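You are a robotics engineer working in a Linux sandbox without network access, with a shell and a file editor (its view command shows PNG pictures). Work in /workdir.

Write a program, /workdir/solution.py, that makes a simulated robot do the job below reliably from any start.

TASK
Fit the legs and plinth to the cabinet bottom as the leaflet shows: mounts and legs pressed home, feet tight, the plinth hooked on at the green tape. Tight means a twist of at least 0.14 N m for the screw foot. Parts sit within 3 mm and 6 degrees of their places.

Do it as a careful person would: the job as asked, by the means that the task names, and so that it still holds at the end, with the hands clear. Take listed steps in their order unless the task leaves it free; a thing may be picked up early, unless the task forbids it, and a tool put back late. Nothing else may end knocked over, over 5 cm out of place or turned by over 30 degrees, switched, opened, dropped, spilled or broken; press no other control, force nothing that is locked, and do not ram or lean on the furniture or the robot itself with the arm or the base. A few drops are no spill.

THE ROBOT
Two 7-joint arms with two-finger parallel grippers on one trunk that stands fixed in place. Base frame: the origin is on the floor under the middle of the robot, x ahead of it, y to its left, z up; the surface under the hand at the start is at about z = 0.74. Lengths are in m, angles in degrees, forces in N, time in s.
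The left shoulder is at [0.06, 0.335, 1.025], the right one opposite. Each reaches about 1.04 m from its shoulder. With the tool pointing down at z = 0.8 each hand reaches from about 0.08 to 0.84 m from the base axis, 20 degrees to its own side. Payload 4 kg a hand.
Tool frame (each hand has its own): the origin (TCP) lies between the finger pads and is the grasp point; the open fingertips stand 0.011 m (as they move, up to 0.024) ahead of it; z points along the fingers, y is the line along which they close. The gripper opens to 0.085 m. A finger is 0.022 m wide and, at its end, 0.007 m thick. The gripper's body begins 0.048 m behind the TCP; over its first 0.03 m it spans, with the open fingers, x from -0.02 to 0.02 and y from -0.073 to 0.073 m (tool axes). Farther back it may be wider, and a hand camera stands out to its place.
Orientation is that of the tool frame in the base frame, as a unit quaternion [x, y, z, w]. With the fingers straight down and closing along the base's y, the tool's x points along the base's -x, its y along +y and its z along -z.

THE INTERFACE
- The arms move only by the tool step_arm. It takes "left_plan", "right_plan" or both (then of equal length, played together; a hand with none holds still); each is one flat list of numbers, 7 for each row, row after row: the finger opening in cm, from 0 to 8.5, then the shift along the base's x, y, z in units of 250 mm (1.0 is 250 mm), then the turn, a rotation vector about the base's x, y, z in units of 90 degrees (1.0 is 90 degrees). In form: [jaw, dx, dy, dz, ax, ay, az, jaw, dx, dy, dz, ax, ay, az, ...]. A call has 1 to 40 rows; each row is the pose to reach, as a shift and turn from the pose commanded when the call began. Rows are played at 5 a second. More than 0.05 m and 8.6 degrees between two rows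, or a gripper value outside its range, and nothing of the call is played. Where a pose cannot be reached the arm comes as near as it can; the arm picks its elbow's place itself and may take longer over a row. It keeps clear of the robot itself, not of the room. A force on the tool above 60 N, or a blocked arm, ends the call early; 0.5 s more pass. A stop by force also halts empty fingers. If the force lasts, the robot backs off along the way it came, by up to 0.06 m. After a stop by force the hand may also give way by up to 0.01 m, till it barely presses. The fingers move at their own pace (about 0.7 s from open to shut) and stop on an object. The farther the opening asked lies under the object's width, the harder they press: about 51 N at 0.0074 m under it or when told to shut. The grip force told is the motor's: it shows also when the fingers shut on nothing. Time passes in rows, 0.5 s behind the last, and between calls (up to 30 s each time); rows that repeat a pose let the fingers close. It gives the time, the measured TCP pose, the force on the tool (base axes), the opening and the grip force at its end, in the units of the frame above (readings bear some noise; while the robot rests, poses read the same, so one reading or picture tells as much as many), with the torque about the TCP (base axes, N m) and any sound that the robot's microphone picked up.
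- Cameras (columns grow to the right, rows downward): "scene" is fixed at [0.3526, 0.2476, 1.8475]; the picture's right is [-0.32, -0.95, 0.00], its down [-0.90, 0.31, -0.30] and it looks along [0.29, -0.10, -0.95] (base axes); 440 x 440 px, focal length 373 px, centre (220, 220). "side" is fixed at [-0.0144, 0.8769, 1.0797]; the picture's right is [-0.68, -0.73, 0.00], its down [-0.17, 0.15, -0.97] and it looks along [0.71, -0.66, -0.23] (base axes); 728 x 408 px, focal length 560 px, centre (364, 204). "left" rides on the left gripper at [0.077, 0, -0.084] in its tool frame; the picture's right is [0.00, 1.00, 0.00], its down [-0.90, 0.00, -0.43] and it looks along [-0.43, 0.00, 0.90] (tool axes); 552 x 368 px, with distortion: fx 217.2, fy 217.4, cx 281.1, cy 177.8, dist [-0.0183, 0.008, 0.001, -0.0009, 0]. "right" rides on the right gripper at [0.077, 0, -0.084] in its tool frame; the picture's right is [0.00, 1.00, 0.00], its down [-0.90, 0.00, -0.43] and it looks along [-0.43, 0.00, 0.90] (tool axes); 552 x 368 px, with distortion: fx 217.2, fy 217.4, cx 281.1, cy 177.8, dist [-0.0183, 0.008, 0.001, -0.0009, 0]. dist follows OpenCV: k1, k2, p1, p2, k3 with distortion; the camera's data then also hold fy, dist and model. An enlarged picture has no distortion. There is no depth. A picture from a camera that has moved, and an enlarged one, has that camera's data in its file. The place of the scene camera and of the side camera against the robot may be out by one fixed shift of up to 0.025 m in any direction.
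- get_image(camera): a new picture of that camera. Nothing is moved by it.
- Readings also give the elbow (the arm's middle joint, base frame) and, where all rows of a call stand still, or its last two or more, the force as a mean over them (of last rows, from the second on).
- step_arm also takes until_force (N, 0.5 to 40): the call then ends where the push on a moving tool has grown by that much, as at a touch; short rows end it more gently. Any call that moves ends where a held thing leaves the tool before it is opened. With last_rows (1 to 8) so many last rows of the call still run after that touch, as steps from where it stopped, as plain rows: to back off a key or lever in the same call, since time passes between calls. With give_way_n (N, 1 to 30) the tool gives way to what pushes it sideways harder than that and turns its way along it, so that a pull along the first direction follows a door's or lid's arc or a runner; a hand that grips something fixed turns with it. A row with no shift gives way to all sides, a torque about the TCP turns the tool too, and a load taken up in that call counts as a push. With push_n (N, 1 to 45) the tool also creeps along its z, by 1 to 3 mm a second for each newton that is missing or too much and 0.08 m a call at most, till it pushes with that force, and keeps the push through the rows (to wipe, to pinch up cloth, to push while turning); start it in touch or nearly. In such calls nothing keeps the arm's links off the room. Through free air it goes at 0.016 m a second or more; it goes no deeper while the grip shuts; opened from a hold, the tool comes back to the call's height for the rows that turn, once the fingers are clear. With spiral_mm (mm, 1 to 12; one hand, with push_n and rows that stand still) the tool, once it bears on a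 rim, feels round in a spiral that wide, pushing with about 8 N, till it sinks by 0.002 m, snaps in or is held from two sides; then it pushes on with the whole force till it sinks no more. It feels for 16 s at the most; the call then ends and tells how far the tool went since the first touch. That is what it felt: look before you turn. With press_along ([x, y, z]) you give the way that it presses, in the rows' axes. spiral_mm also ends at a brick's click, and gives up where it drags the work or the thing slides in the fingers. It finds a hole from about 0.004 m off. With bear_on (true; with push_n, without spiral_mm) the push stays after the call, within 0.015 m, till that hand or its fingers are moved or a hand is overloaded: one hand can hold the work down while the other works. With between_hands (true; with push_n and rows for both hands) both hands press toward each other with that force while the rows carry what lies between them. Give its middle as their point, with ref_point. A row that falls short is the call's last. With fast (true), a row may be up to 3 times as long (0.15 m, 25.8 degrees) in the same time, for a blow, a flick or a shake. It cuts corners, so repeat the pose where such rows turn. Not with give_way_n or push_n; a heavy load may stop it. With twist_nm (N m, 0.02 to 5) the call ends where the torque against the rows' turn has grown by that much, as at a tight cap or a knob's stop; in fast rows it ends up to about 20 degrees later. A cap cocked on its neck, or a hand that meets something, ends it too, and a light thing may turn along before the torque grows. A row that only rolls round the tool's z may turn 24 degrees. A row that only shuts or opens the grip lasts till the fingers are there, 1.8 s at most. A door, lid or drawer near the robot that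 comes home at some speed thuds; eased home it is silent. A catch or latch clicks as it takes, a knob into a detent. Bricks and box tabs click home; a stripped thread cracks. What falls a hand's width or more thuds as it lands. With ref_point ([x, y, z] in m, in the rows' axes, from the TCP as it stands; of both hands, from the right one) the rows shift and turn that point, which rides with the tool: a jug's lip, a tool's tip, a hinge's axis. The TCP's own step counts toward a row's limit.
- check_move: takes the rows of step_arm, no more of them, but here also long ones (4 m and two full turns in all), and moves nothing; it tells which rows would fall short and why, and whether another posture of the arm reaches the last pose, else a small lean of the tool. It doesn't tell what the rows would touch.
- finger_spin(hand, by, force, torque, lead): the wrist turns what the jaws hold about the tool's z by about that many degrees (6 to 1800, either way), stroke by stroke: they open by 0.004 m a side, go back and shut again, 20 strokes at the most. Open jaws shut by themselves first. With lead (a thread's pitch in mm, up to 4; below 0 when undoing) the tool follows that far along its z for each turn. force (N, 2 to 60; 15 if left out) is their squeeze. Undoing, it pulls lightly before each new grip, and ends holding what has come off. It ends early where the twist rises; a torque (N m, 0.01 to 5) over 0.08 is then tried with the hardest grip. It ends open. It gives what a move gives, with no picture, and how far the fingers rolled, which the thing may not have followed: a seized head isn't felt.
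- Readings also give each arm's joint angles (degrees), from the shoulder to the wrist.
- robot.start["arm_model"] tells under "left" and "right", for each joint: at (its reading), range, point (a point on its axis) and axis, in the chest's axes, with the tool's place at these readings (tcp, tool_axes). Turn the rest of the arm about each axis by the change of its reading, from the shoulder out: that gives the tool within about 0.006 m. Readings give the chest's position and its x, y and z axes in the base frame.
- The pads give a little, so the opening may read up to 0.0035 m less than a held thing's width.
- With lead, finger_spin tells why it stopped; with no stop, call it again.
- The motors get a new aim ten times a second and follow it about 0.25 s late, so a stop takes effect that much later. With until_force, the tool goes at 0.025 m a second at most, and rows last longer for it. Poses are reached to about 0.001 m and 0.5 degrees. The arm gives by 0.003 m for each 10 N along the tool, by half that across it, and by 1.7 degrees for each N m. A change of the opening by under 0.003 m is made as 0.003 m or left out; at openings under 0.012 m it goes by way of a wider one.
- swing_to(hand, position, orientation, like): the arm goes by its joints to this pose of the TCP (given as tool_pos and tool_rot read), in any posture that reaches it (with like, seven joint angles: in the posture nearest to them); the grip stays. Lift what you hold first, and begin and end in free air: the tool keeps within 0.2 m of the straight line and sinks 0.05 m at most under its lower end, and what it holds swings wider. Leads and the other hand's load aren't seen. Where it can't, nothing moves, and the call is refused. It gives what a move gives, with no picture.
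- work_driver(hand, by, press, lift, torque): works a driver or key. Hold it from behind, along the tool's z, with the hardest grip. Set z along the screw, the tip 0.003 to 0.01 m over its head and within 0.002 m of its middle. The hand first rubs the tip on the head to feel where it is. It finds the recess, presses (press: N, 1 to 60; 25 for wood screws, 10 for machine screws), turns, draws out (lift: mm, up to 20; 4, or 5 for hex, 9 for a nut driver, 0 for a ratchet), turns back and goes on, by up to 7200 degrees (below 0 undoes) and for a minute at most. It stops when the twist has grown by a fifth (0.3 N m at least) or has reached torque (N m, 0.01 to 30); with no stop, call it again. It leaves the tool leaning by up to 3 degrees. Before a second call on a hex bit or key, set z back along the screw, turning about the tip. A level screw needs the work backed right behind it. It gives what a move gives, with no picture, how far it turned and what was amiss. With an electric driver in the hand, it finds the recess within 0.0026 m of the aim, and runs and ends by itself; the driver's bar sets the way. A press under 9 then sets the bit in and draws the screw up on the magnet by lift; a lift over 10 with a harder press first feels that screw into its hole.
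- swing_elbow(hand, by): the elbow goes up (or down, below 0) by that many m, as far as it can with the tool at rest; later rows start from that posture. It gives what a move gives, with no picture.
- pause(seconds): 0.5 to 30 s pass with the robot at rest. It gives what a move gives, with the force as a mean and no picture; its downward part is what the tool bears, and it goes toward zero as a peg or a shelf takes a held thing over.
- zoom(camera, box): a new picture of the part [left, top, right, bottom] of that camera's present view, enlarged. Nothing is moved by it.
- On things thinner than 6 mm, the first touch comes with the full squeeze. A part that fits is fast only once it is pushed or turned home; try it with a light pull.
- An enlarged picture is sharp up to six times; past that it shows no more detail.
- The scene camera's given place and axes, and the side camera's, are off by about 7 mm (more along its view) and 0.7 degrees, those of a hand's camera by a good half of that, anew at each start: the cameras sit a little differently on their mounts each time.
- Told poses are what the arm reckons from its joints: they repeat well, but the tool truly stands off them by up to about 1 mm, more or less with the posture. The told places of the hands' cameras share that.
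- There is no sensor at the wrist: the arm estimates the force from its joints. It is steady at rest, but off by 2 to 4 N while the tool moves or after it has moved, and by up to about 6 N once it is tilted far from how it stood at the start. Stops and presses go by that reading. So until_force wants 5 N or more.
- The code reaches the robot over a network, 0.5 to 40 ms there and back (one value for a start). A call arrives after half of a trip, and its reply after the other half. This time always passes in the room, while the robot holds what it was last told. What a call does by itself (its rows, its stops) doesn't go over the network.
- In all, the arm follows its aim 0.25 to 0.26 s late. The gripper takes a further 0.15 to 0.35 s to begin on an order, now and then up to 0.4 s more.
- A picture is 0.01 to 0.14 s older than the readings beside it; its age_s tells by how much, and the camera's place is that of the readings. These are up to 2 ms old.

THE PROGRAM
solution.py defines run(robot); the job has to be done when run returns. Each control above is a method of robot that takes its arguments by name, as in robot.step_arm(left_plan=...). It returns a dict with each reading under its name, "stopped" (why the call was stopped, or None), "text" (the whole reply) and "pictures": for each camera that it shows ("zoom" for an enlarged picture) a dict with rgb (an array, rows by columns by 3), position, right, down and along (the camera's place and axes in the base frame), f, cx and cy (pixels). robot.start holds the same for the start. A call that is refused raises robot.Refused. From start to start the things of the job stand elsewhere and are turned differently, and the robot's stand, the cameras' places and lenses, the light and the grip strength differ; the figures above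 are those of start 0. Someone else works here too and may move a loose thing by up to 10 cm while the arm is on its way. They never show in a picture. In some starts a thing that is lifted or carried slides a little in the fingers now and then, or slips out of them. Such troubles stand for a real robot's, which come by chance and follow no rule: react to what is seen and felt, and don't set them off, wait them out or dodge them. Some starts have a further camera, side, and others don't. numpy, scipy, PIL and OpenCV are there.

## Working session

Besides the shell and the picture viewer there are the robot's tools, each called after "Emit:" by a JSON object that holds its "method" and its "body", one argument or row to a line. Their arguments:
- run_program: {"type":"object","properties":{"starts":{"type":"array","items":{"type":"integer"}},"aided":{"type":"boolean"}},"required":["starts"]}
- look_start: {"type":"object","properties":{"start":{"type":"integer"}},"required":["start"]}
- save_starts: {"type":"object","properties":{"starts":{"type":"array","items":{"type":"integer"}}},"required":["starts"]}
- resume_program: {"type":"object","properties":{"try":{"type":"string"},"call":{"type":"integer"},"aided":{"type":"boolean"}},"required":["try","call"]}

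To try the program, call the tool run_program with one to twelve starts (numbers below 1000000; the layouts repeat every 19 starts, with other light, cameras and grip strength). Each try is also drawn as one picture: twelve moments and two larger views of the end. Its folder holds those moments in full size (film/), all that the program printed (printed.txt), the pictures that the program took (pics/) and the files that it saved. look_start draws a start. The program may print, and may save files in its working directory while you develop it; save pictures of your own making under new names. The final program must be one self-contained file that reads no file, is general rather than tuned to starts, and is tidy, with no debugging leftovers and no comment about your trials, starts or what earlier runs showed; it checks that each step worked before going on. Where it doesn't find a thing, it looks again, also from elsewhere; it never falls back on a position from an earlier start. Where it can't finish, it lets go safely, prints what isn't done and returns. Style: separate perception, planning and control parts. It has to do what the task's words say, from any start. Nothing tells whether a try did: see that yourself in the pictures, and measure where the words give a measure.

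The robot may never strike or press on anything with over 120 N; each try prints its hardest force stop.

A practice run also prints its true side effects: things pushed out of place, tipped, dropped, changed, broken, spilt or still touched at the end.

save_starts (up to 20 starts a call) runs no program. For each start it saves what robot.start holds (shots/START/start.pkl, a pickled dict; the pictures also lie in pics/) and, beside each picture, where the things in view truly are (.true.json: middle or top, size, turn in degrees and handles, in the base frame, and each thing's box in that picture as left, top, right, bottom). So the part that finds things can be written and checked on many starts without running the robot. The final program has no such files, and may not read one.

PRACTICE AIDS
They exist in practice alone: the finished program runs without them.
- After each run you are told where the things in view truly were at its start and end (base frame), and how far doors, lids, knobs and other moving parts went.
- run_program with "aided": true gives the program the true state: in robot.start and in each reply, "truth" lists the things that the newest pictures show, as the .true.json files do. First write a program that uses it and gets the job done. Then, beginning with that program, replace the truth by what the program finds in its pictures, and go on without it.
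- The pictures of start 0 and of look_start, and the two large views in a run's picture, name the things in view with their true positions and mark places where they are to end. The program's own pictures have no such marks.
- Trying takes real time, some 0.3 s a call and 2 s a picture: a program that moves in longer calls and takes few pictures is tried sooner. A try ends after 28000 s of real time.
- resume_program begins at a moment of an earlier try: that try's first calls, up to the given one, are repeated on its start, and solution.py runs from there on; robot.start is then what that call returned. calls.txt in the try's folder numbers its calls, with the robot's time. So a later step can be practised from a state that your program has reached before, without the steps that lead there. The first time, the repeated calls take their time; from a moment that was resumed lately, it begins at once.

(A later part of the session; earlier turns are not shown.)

```bash
cd /workdir; cat src/40_kinematics.py src/45_planner.py
```

```text
# ======================================================================================
# Planning
# ======================================================================================

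class ArmModel:
    """Kinematics of one arm: where its joints put the tool, and which poses it reaches well."""

    SWIVELS = np.array([-45, -20, 0, 20, 45])
    MARGINS = np.array([5, 5, 5, 0, 5, 2, 12])
    ELBOW_UP = np.array([[-180, 180], [-2, 110], [-100, 100], *[[-180, 180]] * 4])

    def __init__(self, model, chest):
        points = apply(chest, np.array(model["point"]))
        axes = unit(np.array(model["axis"]) @ chest[:3, :3].T)
        tool = chest @ frame(model["tcp"], Rotation.from_matrix(np.array(model["tool_axes"]).T).as_matrix())
        for joint in reversed(range(7)):
            undo = turned(np.eye(4), turn(axes[joint], -model["at"][joint]), points[joint])
            points[joint + 1:] = apply(undo, points[joint + 1:])
            axes[joint + 1:] = axes[joint + 1:] @ undo[:3, :3].T
            tool = undo @ tool
        self.points, self.axes, self.tool = points, axes, tool
        self.limits = np.clip(model["range"], self.ELBOW_UP[:, :1], self.ELBOW_UP[:, 1:])
        self.signs = np.sign([axis[1 if joint % 2 else 2] for joint, axis in enumerate(axes)])
        self.shoulder = np.array([points[0, 0], points[0, 1], points[1, 2]])
        self.upper, self.fore = points[3, 2] - points[1, 2], points[5, 2] - points[3, 2]
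        self.hand = tool[2, 3] - points[5, 2]
        self.outward = np.sign(self.shoulder[1])

    def chain(self, joints):
        """The tool's pose, and a point on each joint's axis and that axis, at these joint angles."""
        pose, points, axes = np.eye(4), np.empty((7, 3)), np.empty((7, 3))
        rotations = Rotation.from_rotvec(self.axes * joints[:, None], degrees=True).as_matrix()
        for joint, (point, rotation) in enumerate(zip(self.points, rotations)):
            points[joint], axes[joint] = pose[:3, :3] @ point + pose[:3, 3], pose[:3, :3] @ self.axes[joint]
            pose[:3, :3] = pose[:3, :3] @ rotation
            pose[:3, 3] = points[joint] - pose[:3, :3] @ point
        return pose @ self.tool, points, axes

    def postures(self, poses):
        """Approximate joint angles (poses x options x 7) and how strained each option is."""
        wrist = poses[:, :3, 3] - self.hand * poses[:, :3, 2] - self.shoulder
        span = np.linalg.norm(wrist, axis=1)
        length = np.clip(span, 0.2, self.upper + self.fore - 1e-4)
        along = unit(wrist)
        above = unit(UP - along * along[:, 2:])
        foot = (self.upper ** 2 - self.fore ** 2 + length ** 2) / (2 * length)
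        rise = np.sqrt(np.maximum(self.upper ** 2 - foot ** 2, 0))
        options, strains = [], []
        for swivel in self.SWIVELS:
            side = np.cos(np.radians(swivel)) * above + np.sin(np.radians(swivel)) * np.cross(above, along)
            elbow = along * foot[:, None] + side * rise[:, None]
            q1, q2 = heading(elbow), angle_between(elbow, UP)
            base = turn(UP, q1) @ turn(Y, q2)
            forearm = np.einsum("nji,nj->ni", base, along * length[:, None] - elbow)
            q3, q4 = heading(forearm), angle_between(forearm, UP)
            base = base @ turn(UP, q3) @ turn(Y, q4)
            rest = np.swapaxes(base, 1, 2) @ poses[:, :3, :3] @ self.tool[:3, :3].T
            q5, q6 = heading(rest[:, :, 2]), angle_between(rest[:, :, 2], UP)
            q7 = np.degrees(np.arctan2(rest[:, 2, 1], -rest[:, 2, 0]))
            for wrist_angles in ((q5, q6, q7), (q5 + 180, -q6, q7 + 180)):
                joints = wrapped(np.column_stack([q1, q2, q3, q4, *wrist_angles]) * self.signs)
                options.append(joints)
                strains.append(self._strain(joints, span) + 0.3 * ((swivel * self.outward - 10) / 45) ** 2)
        return np.stack(options, axis=1), np.stack(strains, axis=1)

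    def _strain(self, joints, span):
        room = self.room(joints)
        room[:, 3] = self.limits[3, 1] - joints[:, 3]
        slack = self.upper + self.fore - span
        strain = np.sum(np.maximum(1 - room / [30, 15, 30, 12, 70, 15, 45], 0) ** 2, axis=1)
        strain += 1.5 * np.maximum(1 - slack / 0.05, 0) ** 2 + 0.3 * np.maximum(1 - abs(joints[:, 5]) / 20, 0)
        strain += 0.3 * (joints[:, 4] / 120) ** 2
        return np.where(np.all(room > self.MARGINS + 3, axis=1) & (slack > 0.004), strain, np.inf)

    def strain(self, poses):
        """The least strain with which each pose is reached; infinite where it is not."""
        return self.postures(poses)[1].min(axis=1)

    def solve(self, joints, pose):
        """The joint angles nearest to the given ones that put the tool at a pose; None if there are none."""
        for _ in range(10):
            tool, points, axes = self.chain(joints)
            spin = np.radians(rotation_vector(pose[:3, :3] @ tool[:3, :3].T))
            error = np.concatenate([pose[:3, 3] - tool[:3, 3], 0.3 * spin])
            jacobian = np.hstack([np.cross(axes, tool[:3, 3] - points), 0.3 * axes]).T
            joints = joints + np.degrees(jacobian.T @ np.linalg.solve(jacobian @ jacobian.T + 1e-4 * np.eye(6), error))
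            if np.linalg.norm(error) < 0.002:
                return joints
        return None

    def room(self, joints):
        return np.minimum(joints - self.limits[:, 0], self.limits[:, 1] - joints)

    def follow(self, joints, waypoints):
        """The joint angles in which the arm ends a straight way through poses; None if a joint runs toward its end."""
        margins = np.minimum(self.MARGINS, self.room(joints) - 2)
        for pose in along(waypoints, 0.04):
            joints = self.solve(joints, pose)
            if joints is None or np.any(self.room(joints) < margins):
                return None
        return joints

    def ranked_postures(self, pose, now):
        """Joint angles for one pose, the easiest to take from the present ones first."""
        options, strains = self.postures(pose[None])
        cost = strains[0] + abs(options[0] - now).max(axis=1) / 250
        solutions = (self.solve(options[0, i], pose) for i in np.argsort(cost) if np.isfinite(cost[i]))
        return (joints for joints in solutions if joints is not None)
DOWN = turn(Y, 180)
JAW_PLAYS = (0.016, 0.008)
STANDOFF = 0.07
GREATEST_LEAN = 76
REGRASP_COST = 1.5
STROKE_STEP = 7.5


def leaning(azimuth, lean, roll=0):
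    """Tool rotation that leans off straight down toward an azimuth; with no roll the camera is on top."""
    return turn(UP, azimuth) @ turn(Y, -lean) @ turn(UP, 180 + roll) @ DOWN


def backed(tool, distance):
    return tool @ frame(-distance * UP)


def clearance(tools, spheres, solids):
    """For each tool pose, the least gap (at most 0.05) between spheres riding on it and the solids."""
    least = np.full(len(tools), 0.05)
    if not len(tools):
        return least
    centres, radii = apply(tools, spheres[:, :3]), spheres[:, 3]
    low, high = centres.min(axis=0) - radii[:, None] - 0.05, centres.max(axis=0) + radii[:, None] + 0.05
    for solid, pose in solids:
        corners = apply(pose, solid.vertices)
        near = np.all((high > corners.min(axis=0)) & (low < corners.max(axis=0)), axis=1)
        if near.any():
            gaps = solid.distance((centres[:, near] - pose[:3, 3]) @ pose[:3, :3]) - radii[near]
            least = np.minimum(least, gaps.min(axis=1))
    return least


def skin_spheres(kind, pose=np.eye(4)):
    return np.column_stack([apply(pose, kind.skin), np.zeros(len(kind.skin))])


@functools.lru_cache(maxsize=None)
def grasps(kind):
    """The ways to pinch a part: tool poses in its frame, its width in each, and how poor each hold is."""
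    found = []
    for hold in kind.holds:
        tip, spheres = fingertip(hold.width), hand_spheres(hold.width + min(JAW_PLAYS))
        links = [[x, side * (hold.width / 2 - 0.002), tip - 0.047] for x in (-0.02, -0.01, 0, 0.01, 0.02) for side in (-1, 1)]
        line = np.array([[hold.centre, 0, z] for z in np.arange(hold.heights[0] + 0.0005, hold.heights[1], 0.001)])
        bites = (0.004, 0.008, 0.0115, 0.018) + ((0.0015,) if kind is LEG else ())
        for spin, pitch, station, bite in itertools.product(hold.spins, range(-180, 180, 15), hold.stations, bites):
            rotation = turn(UP, spin) @ turn(Y, pitch) @ DOWN
            tool = frame([hold.centre, 0, station] - (tip - bite) * rotation[:, 2], rotation)
            x, _, z = apply(inverse(tool), line).T
            contact = 0.001 * np.sum(ramp(np.minimum(0.011 - abs(x), np.minimum(tip - z, z - tip + 0.0375)), 0, 0.006))
            eye = apply(tool, CAMERA_IN_TOOL[:3, 3])
            clear = (kind.distance(apply(tool, spheres[:, :3])) - spheres[:, 3]).min() > 0.0025
            if contact > 0.004 and clear and kind.distance(apply(tool, links)).min() > 0:
                cost = 1.5 * max(1 - contact / min(0.025, np.ptp(hold.heights)), 0) + 0.003 * abs(wrapped(2 * spin) % 180)
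                if kind is LEG:
                    cost += 3 * abs(station - kind.middle[2]) + 1.5 * ramp(np.linalg.norm(eye[:2]), 0.07, 0.03)
                found.append((tool, hold.width, cost + 2 * (bite < 0.002)))
    return tuple(np.array(column) for column in zip(*found))


def jaw_play(bench, tools, width):
    """For each pose, how much wider than a part the fingers can open over the table and panel; 0 if not at all."""
    play = np.zeros(len(tools))
    for amount in sorted(JAW_PLAYS):
        spheres = np.vstack([hand_spheres(width + amount), hand_spheres(width)[:2]])
        play[clearance(tools, spheres, bench.surfaces()) > 0.1 * amount] = amount
    return play


def crowding(bench, tools, width, without):
    """Cost of the hand standing at each pose and of leaving it backward; infinite where it would touch."""
    lean = angle_between(tools[:, :3, 2], -UP)
    able = np.nonzero(lean < GREATEST_LEAN)[0]
    play = jaw_play(bench, tools[able], width)
    able, play = able[play > 0], play[play > 0]
    spheres, things = hand_spheres(width + max(JAW_PLAYS)), bench.things(without)
    gaps = np.min([clearance(backed(tools[able], back), spheres, things) for back in (0, 0.025, 0.05)], axis=0)
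    cost = np.full(len(tools), np.inf)
    cost[able] = np.where(gaps > 0.001, 2 * ramp(gaps, 0.014, 0) ** 2 + 0.7 * (play < max(JAW_PLAYS)), np.inf)
    return cost + 0.4 * (lean / 45) ** 2 + 1.5 * ramp(lean, 50, 75)


def reaching(arm, tools, rise, cost):
    """The given costs plus the arm's strain at each pose, above it and behind it."""
    able = np.nonzero(np.isfinite(cost))[0]
    total = np.full(len(tools), np.inf)
    if len(able):
        ways = (tools[able], shifted(tools[able], rise * UP), backed(tools[able], STANDOFF))
        total[able] = cost[able] + np.max([arm.strain(poses) for poses in ways], axis=0)
    return total


def grasp_table(bench, arms, part, pose, rise=0.06, fine=False):
    """For each arm and grasp of a part at a pose: the least cost, and the tool pose that has it."""
    own, widths, poorness = grasps(part.kind)
    spins = frame(rotation=turn(UP, np.arange(0, 360, 5))) if fine and part.kind.round else part.kind.symmetries
    tools = pose @ spins @ own[:, None]
    cost = np.empty(tools.shape[:2])
    for width in np.unique(widths):
        chosen = tools[widths == width]
        cost[widths == width] = crowding(bench, chosen.reshape(-1, 4, 4), width, part).reshape(chosen.shape[:2])
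    costs = np.array([reaching(arm, tools.reshape(-1, 4, 4), rise, cost.ravel()).reshape(cost.shape) for arm in arms])
    return costs.min(axis=2) + poorness / 2, tools[np.arange(len(own)), costs.argmin(axis=2)]


def staging_poses(bench, part):
    """Free places on the panel where a part can be put down, to be taken up anew."""
    kind, poses = part.kind, []
    upright = kind is not LEG and (part.pose @ kind.symmetries)[:, 2, 2].max() > 0.7
    rests = kind.rests[:1] if upright else [turn(X, 45)] if kind is CLIP else kind.rests
    for (x, y), rest in itertools.product(((-0.07, 0), (0, -0.06), (0, 0.06)), rests):
        for yaw in [0] if kind.round and abs(rest[2, 2]) > 0.99 else range(0, 360, 45):
            pose = kind.resting(turn(UP, yaw) @ rest, apply(bench.panel, [x, y, 0]))
            if clearance(pose[None], skin_spheres(kind), bench.things(part))[0] > 0.015:
                poses.append(pose)
    return poses if kind is not PLINTH else []


def settled(kind, pose):
    """The pose in which a part ends that is let go on a level surface: a tilted clip falls flat."""
    if kind is not CLIP or abs(pose[2, 2]) > 0.9:
        return pose
    spot = np.append(apply(pose, kind.middle)[:2], apply(pose, kind.vertices)[:, 2].min())
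    return kind.resting(turn(UP, heading(pose[:3, 0])), spot)


@dataclass
class Move:
    """One hand takes a part at the tool pose pick and brings it to the pose destination."""
    cost: float
    arm: int
    pick: np.ndarray
    width: float
    destination: np.ndarray
    final: bool


def rank_parts(bench, arms, kind, goal):
    """The loose parts of a kind, those that are easiest to bring to the goal first."""
    def effort(part):
        start = grasp_table(bench, arms, part, part.pose)[0]
        end = grasp_table(bench, arms, part, goal, ENTRY[kind] + 0.03)[0]
        return bench.doubted(part), min((start + end).min(), start.min() + 3 * REGRASP_COST)

    return sorted((part for part in bench.loose if part.kind is kind), key=effort)


def plan_move(bench, arms, part, goal, direct=False):
    """The next move that brings a part toward its goal, by way of up to two places where it is taken anew."""
    start, picks = grasp_table(bench, arms, part, part.pose, fine=True)
    end = grasp_table(bench, arms, part, goal, 0 if direct else ENTRY[part.kind] + 0.03)[0]
    routes = [(start + end, goal)]
    stages = [] if direct or (start + end).min() < 2 * REGRASP_COST else staging_poses(bench, part)
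    if stages:
        tables = np.array([grasp_table(bench, arms, part, stage)[0] for stage in stages])
        retakes = np.array([table if settled(part.kind, stage) is stage else grasp_table(bench, arms, part, settled(part.kind, stage))[0]
                            for stage, table in zip(stages, tables)])
        onward = (retakes + end).min(axis=(1, 2))
        between = (retakes[:, None] + tables).min(axis=(2, 3))
        onward = np.minimum(onward, (between + REGRASP_COST + onward).min(axis=1))
        routes += [(start + table + REGRASP_COST + rest, stage) for table, rest, stage in zip(tables, onward, stages)]
    costs, destination = min(routes, key=lambda route: route[0].min())
    arm, grasp = np.unravel_index(costs.argmin(), costs.shape)
    if not np.isfinite(costs.min()):
        raise Trouble(f"there is no way to take the {part.kind.name} to its place")
    return Move(costs.min(), arm, picks[arm, grasp], grasps(part.kind)[1][grasp], destination, destination is goal)


def plan_release(bench, arm, load, goal, rise):
    """(cost, tool pose) with which the hand best brings its load to the goal."""
    tools = goal @ load.kind.symmetries @ inverse(load.grasp)
    costs = reaching(arm, tools, rise, crowding(bench, tools, load.width, None))
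    return costs.min(), tools[costs.argmin()]


def camera_on(point, rotations, distance, upward):
    """Tool poses that show a point from a distance, above the picture's middle by the slope upward."""
    cameras = rotations @ CAMERA_IN_TOOL[:3, :3]
    return frame(point - distance * cameras @ unit([0, -upward, 1]), cameras) @ inverse(CAMERA_IN_TOOL)


def plan_looks(bench, arms, point, distance, across=UP * 0):
    """(arm, tool pose) for looks at a point from clearly different sides, the best first.

    Rays are kept steep and, if a direction across is given, square to it.
    """
    rotations = np.array([leaning(azimuth, lean, roll) for azimuth in range(-120, 121, 20)
                          for lean in (0, 15, 30, 45, 60) for roll in (0, 90, 180, 270)])
    tools = camera_on(point, rotations, distance, 0.15)
    rays = unit(point - apply(tools, CAMERA_IN_TOOL[:3, 3]))
    cost = (angle_between(rays, -UP) / 50) ** 2 + 5 * (rays @ across) ** 2
    cost[clearance(tools, hand_spheres(0.085), bench.things() + bench.surfaces()) < 0.025] = np.inf
    costs = np.array([reaching(arm, tools, 0.02, cost) + 0.5 * abs(point[1] - arm.shoulder[1]) for arm in arms])
    while np.isfinite(costs.min()):
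        arm, index = np.unravel_index(costs.argmin(), costs.shape)
        yield arm, tools[index]
        costs[:, angle_between(rays, rays[index]) < 20] = np.inf


def plan_calibration(bench, arm):
    """Tool poses that show the panel's holes from several sides, and poses that show the fingertips against it."""
    target = apply(bench.panel, [-0.05, 0.09 * arm.outward - 0.03, 0])
    azimuth = heading(target - arm.shoulder)
    rotations = np.array([leaning(azimuth, lean, roll * arm.outward) for lean, roll in ((20, 180), (10, -90), (10, 0), (10, 90))])
    far = camera_on(target, rotations, 0.34, 0.25)
    far[:, 2, 3] = np.maximum(far[:, 2, 3], bench.panel[2, 3] + 0.19)
    rotations = np.array([leaning(azimuth * share, lean, roll) for share in (0, 1) for lean in (0, 15, 30) for roll in (0, 180)])
    near = camera_on(apply(bench.panel, [-0.02, 0.06 * arm.outward, 0]), rotations, 0.24, -0.24)
    return far[np.isfinite(arm.strain(far))], near[np.argsort(arm.strain(near))[:3]]


def search_spots(bench, eye):
    """Spots on the table to look at for parts, first those that the plinth hides from an eye."""
    spots = []
    for plinth in (part for part in bench.loose if part.kind is PLINTH):
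        away = -np.sign(apply(inverse(plinth.pose), eye)[1])
        spots += list(apply(plinth.pose, [[x, 0.07 * away, 0] for x in (0.06, -0.06)]))
    grid = [[x, y, PANEL.low[2]] for y in (-0.33, -0.55, 0, 0.33, 0.55) for x in (-0.12, 0.12)]
    return spots + list(apply(bench.panel, grid))


def plan_hover(bench, arm, load, tool, target, hole):
    """A pose near above the tool pose from which the camera sees the target points past the fingers and the load."""
    entry = ENTRY[load.kind]
    tools = shifted(tool, [[x, y, entry + z] for x, y, _ in [(0, 0, 0), *circle(0.03, 0, 8), *circle(0.055, 0, 8)]
                           for z in (0.03, 0.055)])
    eye, marks = CAMERA_IN_TOOL[:3, 3], apply(inverse(tools), target)
    rays = eye + np.linspace(0.15, 0.95, 40)[:, None, None, None] * (marks - eye)
    fingers = hand_spheres(load.width)
    fingers = fingers[fingers[:, 0] < 0.03]
    gaps = np.minimum((np.linalg.norm(rays[..., None, :] - fingers[:, :3], axis=-1) - fingers[:, 3]).min(axis=-1),
                      load.kind.distance(apply(inverse(load.grasp), rays)))
    for solid, pose in bench.things(but_hole=hole):
        gaps = np.minimum(gaps, solid.distance(apply(inverse(pose) @ tools, rays)))
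    local = apply(inverse(CAMERA_IN_TOOL), marks)
    shown = (gaps.min(axis=0) > 0.003) & np.all(abs(local[..., :2]) < local[..., 2:] * [1.1, 0.72], axis=-1)
    cost = 6 * (1 - shown.mean(axis=1)) + 5 * np.linalg.norm(tools[:, :3, 3] - tool[:3, 3], axis=1)
    spheres = np.vstack([hand_spheres(load.width), skin_spheres(load.kind, load.grasp)])
    cost += 4 * ramp(clearance(tools, spheres, bench.things() + bench.surfaces()), 0.02, 0.005) ** 2
    return tools[(cost + np.minimum(arm.strain(tools), 20)).argmin()]


def plan_press(arms, top, opening, solids):
    """(arm, tool pose) in which the fingertips rest on a point from above, clear of the solids."""
    rotations = np.array([leaning(azimuth, lean, roll) for azimuth in range(-60, 61, 20)
                          for lean in (0, 10, 20, 30, 40) for roll in (0, 180)])
    corners = -0.006 * np.clip(10 * rotations[:, 2:, 0], -1, 1) * rotations[:, :, 0]
    tools = backed(frame(top + 0.005 * UP - corners, rotations), fingertip(opening) - 0.005)
    gaps = clearance(tools, hand_spheres(opening), solids)
    cost = np.where(gaps > 0.005, (angle_between(tools[:, :3, 2], -UP) / 30) ** 2, np.inf)
    costs = np.array([reaching(arm, tools, 0.04, cost) for arm in arms])
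    if not np.isfinite(costs.min()):
        raise Trouble("the part cannot be reached to press on it")
    arm, index = np.unravel_index(costs.argmin(), costs.shape)
    return arm, tools[index]


def plan_drag(bench, part):
    """The shift that brings a part farthest from its neighbours and nearer to the arms; None if it is hemmed in."""
    shifts, ground = circle(0.045, 0, 16), ground_under(part.middle, bench.panel)
    solids = bench.things(part) + [(PANEL, bench.panel)] * int(ground < bench.panel[2, 3])
    gaps = [clearance(shifted(part.pose, share * shifts), skin_spheres(part.kind), solids) for share in (0, 0.3, 0.6, 1)]
    ends = part.middle + shifts
    free = (np.min(gaps, axis=0) > np.maximum(np.minimum(gaps[0], 0.005) - 0.002, -0.006)) & bench.table.holds(ends, 0.05)
    free &= [ground_under(end, bench.panel) == ground for end in ends]
    gain = gaps[-1] - 0.4 * np.linalg.norm(ends[:, :2] - [0.6, 0], axis=1)
    return shifts[free][gain[free].argmax()] if free.any() else None


def plan_strokes(bench, arms, hole):
    """(arm, tool poses) of clockwise strokes about the upright through the disc of a foot, the best first."""
    plans, centre = [], apply(bench.part_at(FOOT, hole).pose, FOOT.holds[0].stations[0] * UP)
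    for (index, arm), lean in itertools.product(enumerate(arms), (0, 12, 24, 36)):
        rotations = np.array([leaning(heading(centre - arm.shoulder) + angle, lean) for angle in np.arange(90, -91, -STROKE_STEP)])
        tools = backed(frame(centre, rotations), 0.008)
        gaps = clearance(tools, hand_spheres(0.075), bench.things(but_hole=hole))
        costs = reaching(arm, tools, 0.03, np.where(gaps > 0.005, 0.4 * (lean / 45) ** 2, np.inf))
        for rows in (16, 12, 8, 5):
            worst = np.lib.stride_tricks.sliding_window_view(costs, rows + 1).max(axis=1)
            plans.append((worst.min() + 16 / rows, index, tools[worst.argmin():worst.argmin() + rows + 1]))
    return [plan[1:] for plan in sorted(plans, key=lambda plan: plan[0]) if np.isfinite(plan[0])]


def along(waypoints, step, angle=8):
    """Poses along the straight ways between waypoints, no farther apart than a step and an angle."""
    poses = []
    for start, end in zip(waypoints, waypoints[1:]):
        count = np.max(np.divide(offset(start, end), (step, angle)))
        if count > 1e-6 or end is waypoints[-1]:
            poses.extend(blend(start, end, np.linspace(0, 1, int(count) + 2)[1:]))
    return np.array(poses)


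def plan_paths(bench, arm, joints, start, end, onward, spheres):
    """Lists of waypoints from one tool pose to another, the lowest first.

    They keep the spheres clear, and the arm can follow them and the onward poses from its present joint angles.
    """
    solids = bench.things() + bench.surfaces()
    ends = np.array([start, end])
    end_gaps = clearance(ends, spheres, solids) - 0.003
    fractions = np.linspace(0, 1, 7)
    courses = [blend(start, end, fractions)]
    for posture in itertools.islice(arm.ranked_postures(end, joints), 1):
        arc = np.array([start, *(arm.chain(joints + share * (posture - joints))[0] for share in fractions[1:-1]), end])
        arc[:, 2, 3] = courses[0][:, 2, 3]
        courses.insert(0 if offset(start, end)[0] > 0.4 else 1, arc)
    low, failures = min(start[2, 3], end[2, 3]), [0] * len(courses)
    detours = sorted(itertools.product((0, 0.04, 0.08, 0.12, 0.16, 0.22, 0.3), (0, 0.1, 0.2)), key=sum)
    for widest, (rise, pull), (index, course) in itertools.product((0.025, 0.008), detours, enumerate(courses)):
        if failures[index] > 12:
            continue
        middle = shifted(course, np.outer(np.maximum(low + rise - course[:, 2, 3], 0), UP)
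                         - np.outer(pull * np.sin(np.pi * fractions), X))
        poses = along([start, *middle, end], 0.015, 5)
        away = poses[:, None, :3, 3] - ends[:, :3, 3]
        margin = np.minimum(widest, (end_gaps + 6 * widest * np.linalg.norm(away[..., :2], axis=2)).min(axis=1))
        if np.all(clearance(poses, spheres, solids) >= margin):
            if arm.follow(joints, [start, *middle, end, *onward]) is None:
                failures[index] += 1
            else:
                yield [*middle, end]


def plan_aloft(arm, pose):
    """Upright tool poses high over the near table edge, where the arm can change its posture, the nearest first."""
    place = arm.shoulder + turn(UP, np.clip(heading(pose[:3, 3] - arm.shoulder), -40, 40)) @ [0.48, 0, 0.055]
    poses = frame(place, turn(UP, np.array([0, 60, -60, 120, -120])) @ alignment(pose[:3, 2], -UP) @ pose[:3, :3])
    return poses[arm.strain(poses) < 1]


def plan_descents(bench, arm, joints, end, onward, spheres):
    """(pose aloft, joint angles there, waypoints from there) of ways down to a pose, and onward from it."""
    for posture in arm.ranked_postures(end, joints):
        if arm.follow(posture, [end, *onward, end]) is not None:
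            for aloft in plan_aloft(arm, end)[:2]:
                for path in itertools.islice(plan_paths(bench, arm, posture, end, aloft, (), spheres), 1):
                    yield aloft, arm.follow(posture, [end, *path]), [*path[-2::-1], end]
```

```bash
cd /workdir; cat src/60_control.py
```

```text
# ======================================================================================
# Control
# ======================================================================================

WIDE_OPEN = 0.085
SQUEEZE = 0.010
COMPLIANCE = np.array([0.00015, 0.00015, 0.0003])
PRESS_HOME = 45
PRESS_LIGHTLY = 10


class Camera:
    """One camera with its calibration; it takes enlarged pictures, which have no distortion."""

    def __init__(self, robot, name):
        self.robot, self.name, self.first = robot, name, robot.start["pictures"][name]
        self.size = np.array(np.shape(self.first["rgb"])[1::-1], float)
        self.correction, self.balance = np.eye(4), colour_balance(self.first)

    def picture(self, middle, magnification):
        half = self.size / 2 / magnification
        middle = np.clip(middle, half, self.size - half)
        box = np.concatenate([middle - half, middle + half]).tolist()
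        picture = self.robot.zoom(camera=self.name, box=box)["pictures"]["zoom"]
        return dict(picture, rgb=balanced(picture["rgb"], self.balance))

    def close_up(self, told, points, margin):
        """A view that shows the points with a margin (metres) round them."""
        local = apply(inverse(told @ self.correction), points)
        depth = np.maximum(local[:, 2:], 0.03)
        low, high = (np.clip(self.first["f"] * (local[:, :2] + side * margin) / depth + [self.first["cx"], self.first["cy"]],
                             0, self.size) for side in (-1, 1))
        low, high = low.min(axis=0), high.max(axis=0)
        picture = self.picture((low + high) / 2, np.clip(np.min(self.size / (high - low + 1)), 1, 6))
        return View(picture, told, self.correction)

    def overview(self):
        """All that a fixed camera sees, at twice its resolution."""
        tiles = [self.picture(self.size * corner, 2) for corner in itertools.product((0.25, 0.75), repeat=2)]
        return View(stitch([self.picture(self.size / 2, 1), *tiles], 2), camera_pose(self.first), self.correction)


class Hand:
    """One arm with its gripper and camera."""

    def __init__(self, robot, name, readings):
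        self.robot, self.name, self.readings = robot, name, readings
        chest = frame(readings["chest position"], np.array(readings["chest axes"]).T)
        self.arm = ArmModel(robot.start["arm_model"][name], chest)
        self.camera = Camera(robot, name)
        self.home = frame([0.25, 0.68 * self.arm.outward, 1.08], leaning(50 * self.arm.outward, 0))
        self.jaw, self.load, self.snapped = WIDE_OPEN, None, False

    def _read(self, key):
        return np.array(self.readings[f"{self.name}_{key}"], float)

    @property
    def pose(self):
        return frame(self._read("tool_pos"), Rotation.from_quat(self._read("tool_rot")).as_matrix())

    @property
    def joints(self):
        return self._read("joint angles")

    @property
    def width(self):
        return float(self._read("width"))

    def holds(self):
        return self.load is not None and abs(self.width - self.load.width) < SQUEEZE / 2

    @property
    def held(self):
        return Part(self.load.kind, self.pose @ self.load.grasp)

    def spheres(self):
        spheres = hand_spheres(max(self.width, self.jaw))
        return spheres if self.load is None else np.vstack([spheres, skin_spheres(self.load.kind, self.load.grasp)])

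    def view(self, points, margin=0.015):
        """A close view of some points, in which the gripper is ruled out."""
        view = self.camera.close_up(self.pose @ CAMERA_IN_TOOL, points, margin)
        view.hide(pad_pieces(self.width) + linkage_pieces(self.width), self.pose, 0.001)
        return view

    def _call(self, tool, **arguments):
        try:
            reply = getattr(self.robot, tool)(**arguments)
        except self.robot.Refused as refusal:
            raise Trouble(f"{tool} was refused: {refusal}") from None
        self.readings.update(reply)
        self.snapped |= "heard: snap" in reply["text"]
        return reply

    def _plan(self, poses):
        """The rows that lead through the poses from where the tool is."""
        spins = rotation_vector(poses[:, :3, :3] @ self.pose[:3, :3].T)
        for row in range(1, len(spins)):
            spins[row] = min(spins[row], spins[row] - 360 * unit(spins[row]), key=lambda s: np.linalg.norm(s - spins[row - 1]))
        rows = np.column_stack([np.full(len(poses), 100 * self.jaw), (poses[:, :3, 3] - self.pose[:3, 3]) / 0.25, spins / 90])
        return {f"{self.name}_plan": rows.ravel().tolist()}

    def play(self, poses, **options):
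        reply = self._call("step_arm", **self._plan(np.asarray(poses)), **options)
        if self.load and not self.holds():
            raise Trouble(f"the {self.load.kind.name} slipped out of the fingers")
        return reply

    def open_to(self, opening):
        self.jaw, self.load, self.snapped = min(opening, WIDE_OPEN), None, False
        self.play([self.pose])

    def grip(self, width):
        """Shut the fingers hard on a thing of this width, and check that they found it."""
        self.open_to(width - SQUEEZE)
        if abs(self.width - width) > 0.004:
            raise Trouble("the fingers did not find the part")

    def move(self, *waypoints, step=0.035):
        """Go through free air on straight ways."""
        poses = along([self.pose, *waypoints], step)
        for first in range(0, len(poses), 16):
            rows = poses[first:first + 16]
            stopped = self.play(rows)["stopped"]
            if not self.is_at(rows[-1]) and (not stopped or "left the tool" in stopped):
                stopped = self.play(along([self.pose, rows[-1]], step)[:16])["stopped"]
            if stopped or not self.is_at(rows[-1]):
                raise Trouble(f"the {self.name} hand did not arrive: {stopped or 'out of reach'}")

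    def is_at(self, pose):
        return np.all(np.less(offset(self.pose, pose), (0.003, 2)))

    def feel(self, pose, force=8, step=0.005):
        """Go straight to a pose unless something is touched; returns how far short of it the tool stands."""
        self.play(along([self.pose, pose], step, 3)[:40], until_force=force)
        return offset(self.pose, pose)[0]

    def close_in(self, pose):
        """Bring the open fingers round a part, gently."""
        self.move(backed(pose, 0.05))
        if all(self.feel(pose) > 0.002 for _ in range(2)):
            raise Trouble("something is in the fingers' way")

    def seek(self, radius):
        """Feel round in a spiral (radius in mm) until what is held sinks into an opening."""
        self.play([self.pose] * 5, push_n=PRESS_LIGHTLY, spiral_mm=radius, press_along=[0, 0, -1])

    def wipe(self, shift):
        """Move sideways while bearing lightly down."""
        self.play(along([self.pose, shifted(self.pose, shift)], 0.004), push_n=PRESS_LIGHTLY, press_along=[0, 0, -1])

    def press(self):
        """Push firmly straight down, harder still if nothing snaps home, and ease off again."""
        free = self._read("wrist_force")
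        self.play([self.pose] * 12, push_n=PRESS_HOME, press_along=[0, 0, -1])
        if not self.snapped:
            self.play([shifted(self.pose, -0.0003 * row * UP) for row in range(1, 9)])
        axes = self.pose[:3, :3]
        give = axes @ (COMPLIANCE * (axes.T @ (self._read("wrist_force") - free)))
        self.play([shifted(self.pose, share * give) for share in (0.5, 1)])

    def twist(self, stroke, torque, left):
        """Turn what is gripped clockwise down its thread, slowly if that ends within the angle left.

        Returns the angle turned, and whether the torque stopped the hand.
        """
        start = self.pose
        poses = stroke[1:] if left > offset(stroke[0], stroke[-1])[1] + 30 else along(stroke, 0.05, 2.6)[:40]
        angles = np.array([offset(pose, stroke[0])[1] for pose in poses])
        poses = shifted(poses, -np.outer(angles / 360 * THREAD_PITCH, UP))[angles < max(left, 0) + 14]
        stopped = self.play(poses, twist_nm=torque)["stopped"]
        return offset(self.pose, start)[1], bool(stopped)

    def can_follow(self, waypoints):
        poses = along([self.pose, *waypoints], 0.02, 5)
        poses = poses[np.unique(np.linspace(0, len(poses) - 1, 40).round().astype(int))]
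        return f"{self.name} hand would fall short" not in self._call("check_move", **self._plan(poses))

    def swing(self, pose, like):
        """Go by the joints to a pose, in the posture nearest to the given joint angles; False if the arm cannot."""
        try:
            reply = self._call("swing_to", hand=self.name, position=pose[:3, 3].tolist(), like=like.tolist(),
                               orientation=Rotation.from_matrix(pose[:3, :3]).as_quat().tolist())
        except Trouble:
            return False
        if reply["stopped"]:
            raise Trouble(f"the {self.name} arm was stopped: {reply['stopped']}")
        return True

    def _glide(self, paths, onward=()):
        """Take the first of some paths from whose end the arm can also go onward; False if there is none."""
        for path in itertools.islice(paths, 3):
            if self.can_follow([*path, *onward]):
                self.move(*path)
                return True
        return False

    def rise(self, bench):
        """Go aloft, where the arm can swing; False if there is no way."""
        return any(self._glide(plan_paths(bench, self.arm, self.joints, self.pose, aloft, (), self.spheres()))
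                   for aloft in plan_aloft(self.arm, self.pose))

    def travel(self, bench, end, onward=()):
        """Go to a pose clear of all that is known, changing the arm's posture aloft if need be."""
        arm, spheres = self.arm, self.spheres()
        if self._glide(plan_paths(bench, arm, self.joints, self.pose, end, onward, spheres), onward):
            return
        descents = list(itertools.islice(plan_descents(bench, arm, self.joints, end, onward, spheres), 3))
        if descents and (self.is_at(self.home) or self.rise(bench)):
            for aloft, posture, path in descents:
                if self.swing(aloft, posture) and self._glide([path], onward):
                    return
        raise Trouble(f"the {self.name} hand finds no way")

    def park(self, bench=None):
        """Get out of the scene camera's view and the other hand's way."""
        if self.is_at(self.home):
            return
        if not ((bench is None or self.rise(bench)) and self.swing(self.home, next(self.arm.ranked_postures(self.home, np.zeros(7))))):
            raise Trouble(f"the {self.name} hand finds no way aside")
```

```bash
cd /workdir; cat src/70_job.py
```

```text
# ======================================================================================
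# Job
# ======================================================================================

STEPS = ((MOUNT, (1, 3, 0, 2)), (LEG, (1, 3, 0, 2)), (CLIP, (1, 0)), (FOOT, (1, 3, 0, 2)), (PLINTH, (0,)))
HOLE_NAMES = ("near hole at the tape", "far hole at the tape", "near hole away from the tape", "far hole away from the tape")
ATTEMPTS = 8
TIGHT = 0.27


class Workplace:
    """The hands, the cameras and what they know; finding, taking and putting down parts."""

    def __init__(self, robot):
        readings = dict(robot.start)
        self.hands = [Hand(robot, name, readings) for name in ("left", "right")]
        self.arms = [hand.arm for hand in self.hands]
        self.scene = Camera(robot, "scene")
        self.bench, self.overlooked = None, 0

    def use(self, index):
        """One hand, once the other is out of its way."""
        self.hands[1 - index].park(self.bench)
        return self.hands[index]

    def park(self):
        for hand in self.hands:
            hand.park(self.bench)

    def calibrate(self):
        """Find the panel, and correct all three cameras on its holes."""
        self.park()
        view = self.scene.overview()
        self.bench = Bench(find_panel(view, TABLE_HEIGHT - PANEL.low[2]))
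        self.bench.survey(view)
        panel = blend(self.calibrate_hand(0), self.calibrate_hand(1), [0.5])[0]
        self.park()
        view = self.scene.overview()
        if offset(find_panel(view, self.bench.panel[2, 3]), self.bench.panel)[0] > 0.002:
            raise Trouble("the panel moved while the cameras were calibrated")
        self.scene.correction = calibrate([view], panel, (0.02, 0.5), (0.0002, 0.05))[0]
        self.bench = Bench(panel)

    def calibrate_hand(self, index):
        """Correct one hand's camera on the holes and its own fingertips; returns the panel's pose as it sees it."""
        hand, bench, views, tips = self.use(index), self.bench, [], []
        far, near = plan_calibration(bench, hand.arm)
        hand.open_to(WIDE_OPEN)
        for tool in far:
            with contextlib.suppress(Trouble):
                hand.travel(bench, tool)
                views.append(hand.view(apply(bench.panel, HOLES), 0.045))
        hand.camera.correction, panel = calibrate(views, bench.panel, (0.004, 0.5), (0.02, 2))
        for tool in itertools.takewhile(lambda tool: not tips, near):
            with contextlib.suppress(Trouble):
                hand.travel(bench, tool)
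                tips = fingertip_landmarks(hand.view(apply(hand.pose, np.vstack(pad_pieces(hand.width))), 0.012), hand.width)
        hand.camera.correction, panel = calibrate(views, panel, (0.004, 0.5), (0.02, 2), tips)
        return panel

    def survey(self, wanted):
        """Look over the table; the hands search for what the scene camera does not show."""
        self.park()
        bench = self.bench
        bench.survey(self.scene.overview())
        lacking = not any(part.kind is wanted and not bench.doubted(part) for part in bench.loose)
        if lacking or bench.missing(*KINDS) > self.overlooked:
            for spot in search_spots(bench, camera_pose(self.scene.first)[:3, 3]):
                if not bench.missing(MOUNT, LEG, CLIP, FOOT):
                    break
                for hand in itertools.islice(self.looks(spot, 0.3), 1):
                    view = hand.view(spot + circle(0.16, 0))
                    bench.hide_known(view)
                    bench.gather(view)
            self.overlooked = bench.missing(*KINDS)

    def looks(self, point, distance, across=0 * UP):
        """Bring a hand's camera to one place after another from which it sees a point, and yield that hand."""
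        for index, tool in itertools.islice(plan_looks(self.bench, self.arms, point, distance, across), 5):
            hand = self.use(index)
            hand.open_to(WIDE_OPEN)
            try:
                hand.travel(self.bench, tool)
            except Trouble:
                continue
            yield hand

    def locate(self, hand, part):
        """Measure a loose part anew from where the hand is."""
        view = hand.view(part.vertices, 0.025)
        hide_others(view, self.bench.parts(without=part), part, 0)
        found = refind(view, part, self.bench.panel)
        if found is None:
            self.bench.loose.remove(part)
            self.bench.doubts.append(part.middle)
            raise Trouble(f"the {part.kind.name} is not where it was")
        part.studied &= found.is_like(part)
        part.pose = found.pose

    def study(self, part):
        """Look closely at the plinth's ends, or at a leg to turn its pose so that z points to the threaded end."""
        if part.kind is PLINTH:
            for hand in itertools.islice(self.looks(apply(part.pose, BOARD.high[2] * UP), 0.3), 1):
                self.locate(hand, part)
        elif part.kind is LEG:
            part.pose = self.read_leg(part)
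        part.studied = True

    def read_leg(self, leg):
        for hand in self.looks(leg.middle, 0.2, leg.pose[:3, 2]):
            self.locate(hand, leg)
            ways, clarity = (leg.pose, reversed_leg(leg.pose)), []
            for pose in ways:
                view = hand.view(apply(pose, circle(0.016, LEG.solids[0].top - THREAD_LENGTH)), 0.012)
                hide_parts(view, [part for part in self.bench.parts(without=leg) if screens(part, view, leg)])
                clarity.append(seam_clarity(view, pose))
            if max(clarity) > max(4.5, 2 * min(clarity)):
                return ways[np.argmax(clarity)]
        raise Trouble("the leg's threaded end is not made out")

    def fetch(self, part, goal):
        """Get a part into a hand in a grasp that suits its goal, putting it down in between if need be."""
        for _ in range(7):
            if not part.studied:
                self.study(part)
            try:
                move = plan_move(self.bench, self.arms, part, goal)
            except Trouble:
                self.drag(part)
                raise
            hand = self.approach(move)
            if self.take(hand, part, move):
                if move.final:
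                    return hand
                part = self.put_down(hand, move.destination)
        raise Trouble(f"no grasp of the {part.kind.name} suits its place")

    def drag(self, part):
        """Draw a part that cannot be taken where it lies toward free room, under the shut fingers."""
        bench, shift = self.bench, plan_drag(self.bench, part)
        if shift is not None:
            index, tool = plan_press(self.arms, np.append(part.middle[:2], part.vertices[:, 2].max()), 0, bench.things(part))
            hand = self.use(index)
            hand.open_to(0)
            hand.travel(bench, shifted(tool, 0.03 * UP), [tool, shifted(tool, shift)])
            hand.feel(shifted(tool, -0.025 * UP), 6, 0.003)
            hand.wipe(shift)
            hand.move(shifted(hand.pose, 0.05 * UP), step=0.012)

    def approach(self, move):
        """Bring the open hand of a move near to where it is to grip."""
        hand = self.use(move.arm)
        hand.open_to(move.width + jaw_play(self.bench, move.pick[None], move.width)[0])
        hand.travel(self.bench, backed(move.pick, STANDOFF), [move.pick, shifted(move.pick, 0.05 * UP)])
        return hand

    def take(self, hand, part, move):
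        """Look at a part from close by, grip and lift it; False if it lies so that the move must be planned anew."""
        believed = part.pose
        self.locate(hand, part)
        if not part.studied:
            self.find_panel_again()
            return False
        pick = part.pose @ inverse(believed) @ move.pick
        cost = reaching(hand.arm, pick[None], 0.04, crowding(self.bench, pick[None], move.width, part))[0]
        if cost > move.cost + 1 and not np.all(np.less(offset(pick, move.pick), (0.001, 1))):
            return False
        self.grip(hand, part, pick, move.width)
        hand.move(shifted(hand.pose, 0.04 * UP), step=0.012)
        return True

    def grip(self, hand, part, pick, width):
        hand.close_in(pick)
        hand.grip(width)
        self.bench.loose.remove(part)
        hand.load = Load(part.kind, inverse(hand.pose) @ part.pose, width, part.pose)

    def check_load(self, hand):
        """See how the part sits in the fingers, as it may have slid."""
        load = hand.load
        view = hand.view(hand.held.vertices)
        hide_others(view, self.bench.parts(), hand.held, 0.001)
        grasp = find_held(view, load.kind, load.grasp)
        if grasp is not None:
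            load.grasp = grasp

    def sight(self, hand, hole):
        """Correct the panel's place on a close view of one hole or what stands in it; False if that is not seen."""
        view = hand.view(self.bench.station(hole), 0.025)
        hide_parts(view, [hand.held] if hand.load else [])
        return self.bench.sight(view, hole)

    def find_panel_again(self):
        self.park()
        self.bench.panel = find_panel(self.scene.overview(), self.bench.panel[2, 3], [self.bench.panel])

    def inspect(self, kind, hole):
        """See how a part sits that should be on the panel; if it is not seen and can have come off, it counts as lost."""
        bench = self.bench
        aim = apply(bench.seat(kind, hole), SLOT if kind is CLIP else kind.vertices[:, 2].max() * UP)
        for hand in itertools.islice(self.looks(aim, 0.27), 3):
            self.sight(hand, hole)
            target = Part(kind, bench.seat(kind, hole))
            view = hand.view(target.vertices, 0.035)
            others = [bench.part_at(*place) for place in bench.fitted if place != (kind, hole)]
            hide_others(view, bench.loose + [part for part in others if kind is not CLIP or part.kind is not MOUNT], target, 0.001)
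            pose = find_seated(view, kind, target.pose)
            if pose is not None:
                return bench.record(kind, hole, pose)
        if kind is not CLIP or (FOOT, hole) not in bench.fitted:
            del bench.fitted[kind, hole]
        raise Trouble(f"the {kind.name} is not seen on its place")

    def let_go(self, hand):
        width = hand.load.width
        hand.open_to(width + max(jaw_play(self.bench, hand.pose[None], width)[0], min(JAW_PLAYS)))
        hand.move(backed(hand.pose, STANDOFF), step=0.012)

    def put_down(self, hand, destination):
        """Set the load down until it is felt to bear; returns it as a loose part."""
        load = hand.load
        tool = plan_release(self.bench, hand.arm, load, destination, 0.04)[1]
        destination = tool @ load.grasp
        hand.travel(self.bench, shifted(tool, 0.04 * UP), [tool, backed(tool, STANDOFF)])
        self.check_load(hand)
        tool = destination @ inverse(load.grasp)
        hand.move(shifted(tool, 0.03 * UP), shifted(tool, 0.01 * UP), step=0.012)
        hand.feel(shifted(tool, -0.003 * UP), 6, 0.0015)
        self.bench.loose.append(Part(load.kind, settled(load.kind, destination), studied=True))
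        self.let_go(hand)
        return self.bench.loose[-1]

    def recover(self):
        """After a trouble: put down what is held and draw back."""
        for hand in self.hands:
            with contextlib.suppress(Trouble):
                if hand.holds():
                    self.set_aside(hand)
            with contextlib.suppress(Trouble):
                if hand.holds():
                    hand.feel(shifted(hand.pose, -0.19 * UP), 6)
            if not hand.is_at(hand.home):
                with contextlib.suppress(Trouble):
                    hand.open_to(max(hand.jaw, hand.width + min(JAW_PLAYS)))
                    hand.feel(backed(hand.pose, 0.05), 15)

    def set_aside(self, hand):
        load = hand.load
        places = staging_poses(self.bench, Part(load.kind, load.origin)) + [load.origin]
        costs = [plan_release(self.bench, hand.arm, load, place, 0.04)[0] for place in places]
        if np.isfinite(min(costs)):
            self.put_down(hand, places[np.argmin(costs)])


class Assembly(Workplace):
    """The steps of the leaflet."""

    def fit(self, kind, hole, attempt):
        """Bring one part to its hole and make it fast; a further attempt goes on from where the last one got."""
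        if (kind, hole) in self.bench.fitted:
            self.find_panel_again()
            self.inspect(kind, hole)
        elif self.put_on(kind, hole, attempt):
            return
        {MOUNT: self.press_home, LEG: self.press_home, CLIP: self.set_right, FOOT: self.screw_tight,
         PLINTH: self.set_right}[kind](kind, hole)

    def put_on(self, kind, hole, attempt):
        """Fetch a part and leave it in its place; returns whether it was heard to snap home there."""
        bench = self.bench
        self.survey(kind)
        if kind is PLINTH and attempt < ATTEMPTS - 2:
            for place in [place for place in bench.fitted if place[0] is CLIP]:
                self.set_right(*place)
        parts = rank_parts(bench, self.arms, kind, bench.seat(kind, hole))
        if not parts:
            raise Trouble(f"no {kind.name} is found")
        hand = self.fetch(parts[attempt // 2 % len(parts)], bench.seat(kind, hole))
        try:
            self.hook_on(hand, hole) if kind is PLINTH else self.enter(hand, hole)
            if kind in (MOUNT, LEG) and not hand.snapped:
                hand.press()
        except Trouble:
            if not hand.holds() and np.hypot(*(hand.held.pose - bench.seat(kind, hole))[:2, 3]) < 0.025:
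                bench.record(kind, hole)
            raise
        bench.record(kind, hole, shifted(bench.seat(kind, hole), (kind is FOOT) * THREAD_TURNS * THREAD_PITCH * UP))
        snapped = hand.snapped and kind in (MOUNT, LEG)
        self.let_go(hand)
        return snapped

    def line_up(self, hand, hole):
        """Look at the load and at its place from close by; returns the tool pose that would seat it."""
        bench, load = self.bench, hand.load
        entry = ENTRY[load.kind] * UP
        for again in (True, False):
            cost, tool = plan_release(bench, hand.arm, load, bench.seat(load.kind, hole), entry[2] + 0.01)
            if not np.isfinite(cost):
                raise Trouble(f"the {load.kind.name} cannot be fitted as it is held")
            seat = inverse(bench.panel) @ tool @ load.grasp
            hover = plan_hover(bench, hand.arm, load, tool, bench.station(hole), hole)
            hand.travel(bench, hover, [shifted(tool, entry + 0.025 * UP), tool, backed(tool, STANDOFF)])
            self.check_load(hand)
            if self.sight(hand, hole) or not again:
                return bench.panel @ seat @ inverse(load.grasp)
            self.find_panel_again()

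    def enter(self, hand, hole):
        """Feel the load into its hole, or onto its leg, as far as it goes with a light push."""
        kind = hand.load.kind
        for radius in (3, 5, 5):
            tool = self.line_up(hand, hole)
            above, mouth = (shifted(tool, (ENTRY[kind] + height) * UP) for height in (0.025, 0.005))
            hand.move(above, mouth, step=0.012)
            height, goal = np.inf, tool[2, 3] + ENTERED[kind]
            while hand.pose[2, 3] < height - 0.003:
                height = hand.pose[2, 3]
                hand.feel(shifted(hand.pose, (goal - 0.005 - height) * UP), 7, 0.003)
                if hand.pose[2, 3] > goal and not hand.snapped:
                    hand.seek(radius)
                if hand.pose[2, 3] < goal or hand.snapped:
                    return
            hand.move(shifted(hand.pose, (above[2, 3] - hand.pose[2, 3]) * UP), step=0.008)
        raise Trouble(f"the {kind.name} does not go on")

    def hook_on(self, hand, hole):
        """Lower the plinth's tongues into the clips' slots."""
        for _ in range(2):
            tool = self.line_up(hand, hole)
            outward, mouth = -self.bench.panel[:3, 1], shifted(tool, (ENTRY[PLINTH] + 0.008) * UP)
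            hand.move(shifted(mouth, 0.012 * outward + 0.02 * UP), shifted(mouth, 0.012 * outward), step=0.012)
            for shift in (0, 0.0015, -0.0015, 0.003, -0.003):
                hand.feel(shifted(mouth, shift * outward), 8, 0.003)
                hand.feel(shifted(tool, shift * outward - 0.004 * UP), 8, 0.002)
                if hand.pose[2, 3] < tool[2, 3] + ENTERED[PLINTH]:
                    return
                hand.move(shifted(mouth, shift * outward), step=0.008)
            hand.move(shifted(mouth, 0.03 * outward), step=0.008)
        raise Trouble("the plinth's tongues do not find the slots")

    def press_home(self, kind, hole):
        """Press on top of a mount or leg with the fingertips, until it snaps or is felt to be down."""
        opening, top = {MOUNT: 0.031, LEG: 0.012}[kind], kind.vertices[:, 2].max()
        index, tool = plan_press(self.arms, apply(self.bench.seat(kind, hole), top * UP), opening, self.bench.things(but_hole=hole))
        hand = self.use(index)
        hand.open_to(opening)
        hand.travel(self.bench, shifted(tool, 0.04 * UP), [tool])
        if hand.feel(shifted(tool, -0.006 * UP), 7, 0.003) > 0.001:
            hand.press()
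        height = hand.pose[2, 3] - tool[2, 3]
        hand.move(shifted(tool, 0.05 * UP), step=0.012)
        if not hand.snapped and not -0.004 < height < 0.0015:
            raise Trouble(f"the {kind.name} does not go home")
        self.bench.record(kind, hole)

    def set_right(self, kind, hole):
        """See that a clip's slot faces outward, or that the plinth stands in its place; if not, correct it."""
        bench = self.bench
        for _ in range(6):
            self.inspect(kind, hole)
            part, seat = bench.part_at(kind, hole), bench.seat(kind, hole)
            shift, angle = (part.pose - seat)[:3, 3], offset(part.pose, seat)[1]
            if angle < 4.5 and np.hypot(*shift[:2]) < 0.002 and shift[2] < 0.004:
                return
            goal = blend(part.pose, seat, [40 / max(angle, 40)])[0]
            with bench.loosened(kind, hole) as part:
                move = plan_move(bench, self.arms, part, goal, direct=True)
                hand = self.approach(move)
                self.grip(hand, part, move.pick, move.width)
                hand.feel(shifted(goal @ inverse(hand.load.grasp), 0.0005 * UP), 12, 0.001)
                self.let_go(hand)
        raise Trouble(f"the {kind.name} does not stay in its place")

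    def screw_tight(self, kind, hole):
        """Turn a foot clockwise, stroke by stroke, until the twist stops it again and again at the same angle."""
        bench, width = self.bench, kind.holds[0].width
        for index, tools in plan_strokes(bench, self.arms, hole)[:4]:
            hand = self.use(index)
            hand.open_to(width + max(JAW_PLAYS))
            with contextlib.suppress(Trouble):
                hand.travel(bench, backed(tools[0], STANDOFF), tools[::3])
                break
        else:
            raise Trouble("the foot cannot be reached to turn it")
        tools = inverse(bench.part_at(kind, hole).pose) @ tools
        self.sight(hand, hole)
        foot, panel, stalls = bench.part_at(kind, hole).pose, bench.panel, []
        left = (foot[2, 3] - bench.seat(kind, hole)[2, 3]) / THREAD_PITCH * 360
        hand.close_in(foot @ tools[0])
        for _ in range(60):
            hand.grip(width)
            angle, stopped = hand.twist(foot @ tools, TIGHT, left)
            foot, left = shifted(foot, -angle / 360 * THREAD_PITCH * UP), left - angle
            hand.open_to(width + max(JAW_PLAYS))
            stalls = stalls[-2:] + [angle] if stopped else []
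            tight = len(stalls) == 3 and sum(stalls) < 5
            if tight or left < -25:
                break
            hand.move(*(foot @ tools[int(np.clip(angle / STROKE_STEP - 0.5, 0, len(tools) - 1))::-1]))
        hand.move(backed(hand.pose, STANDOFF), step=0.012)
        if not tight:
            self.find_panel_again()
            if offset(bench.panel, panel)[1] < 8:
                raise Trouble("the foot does not get tight")
        bench.record(kind, hole)

    def persist(self, step):
        """Try a step again, after a fresh look, as long as there is hope."""
        for attempt in range(ATTEMPTS):
            try:
                return step(attempt)
            except Trouble as trouble:
                print(f"Trouble: {trouble}.")
                self.recover()
        raise Trouble("it does not work out")

    def work(self):
        todo = [(kind, hole) for kind, holes in STEPS for hole in holes]
        try:
            self.persist(lambda attempt: self.calibrate())
            while todo:
                self.persist(functools.partial(self.fit, *todo[0]))
                todo.pop(0)
        except Trouble:
            print("Not done: " + "; ".join(kind.name if kind is PLINTH else f"{kind.name} at the {HOLE_NAMES[hole]}"
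                                           for kind, hole in todo))
        with contextlib.suppress(Trouble):
            self.park()


def run(robot):
    Assembly(robot).work()
```

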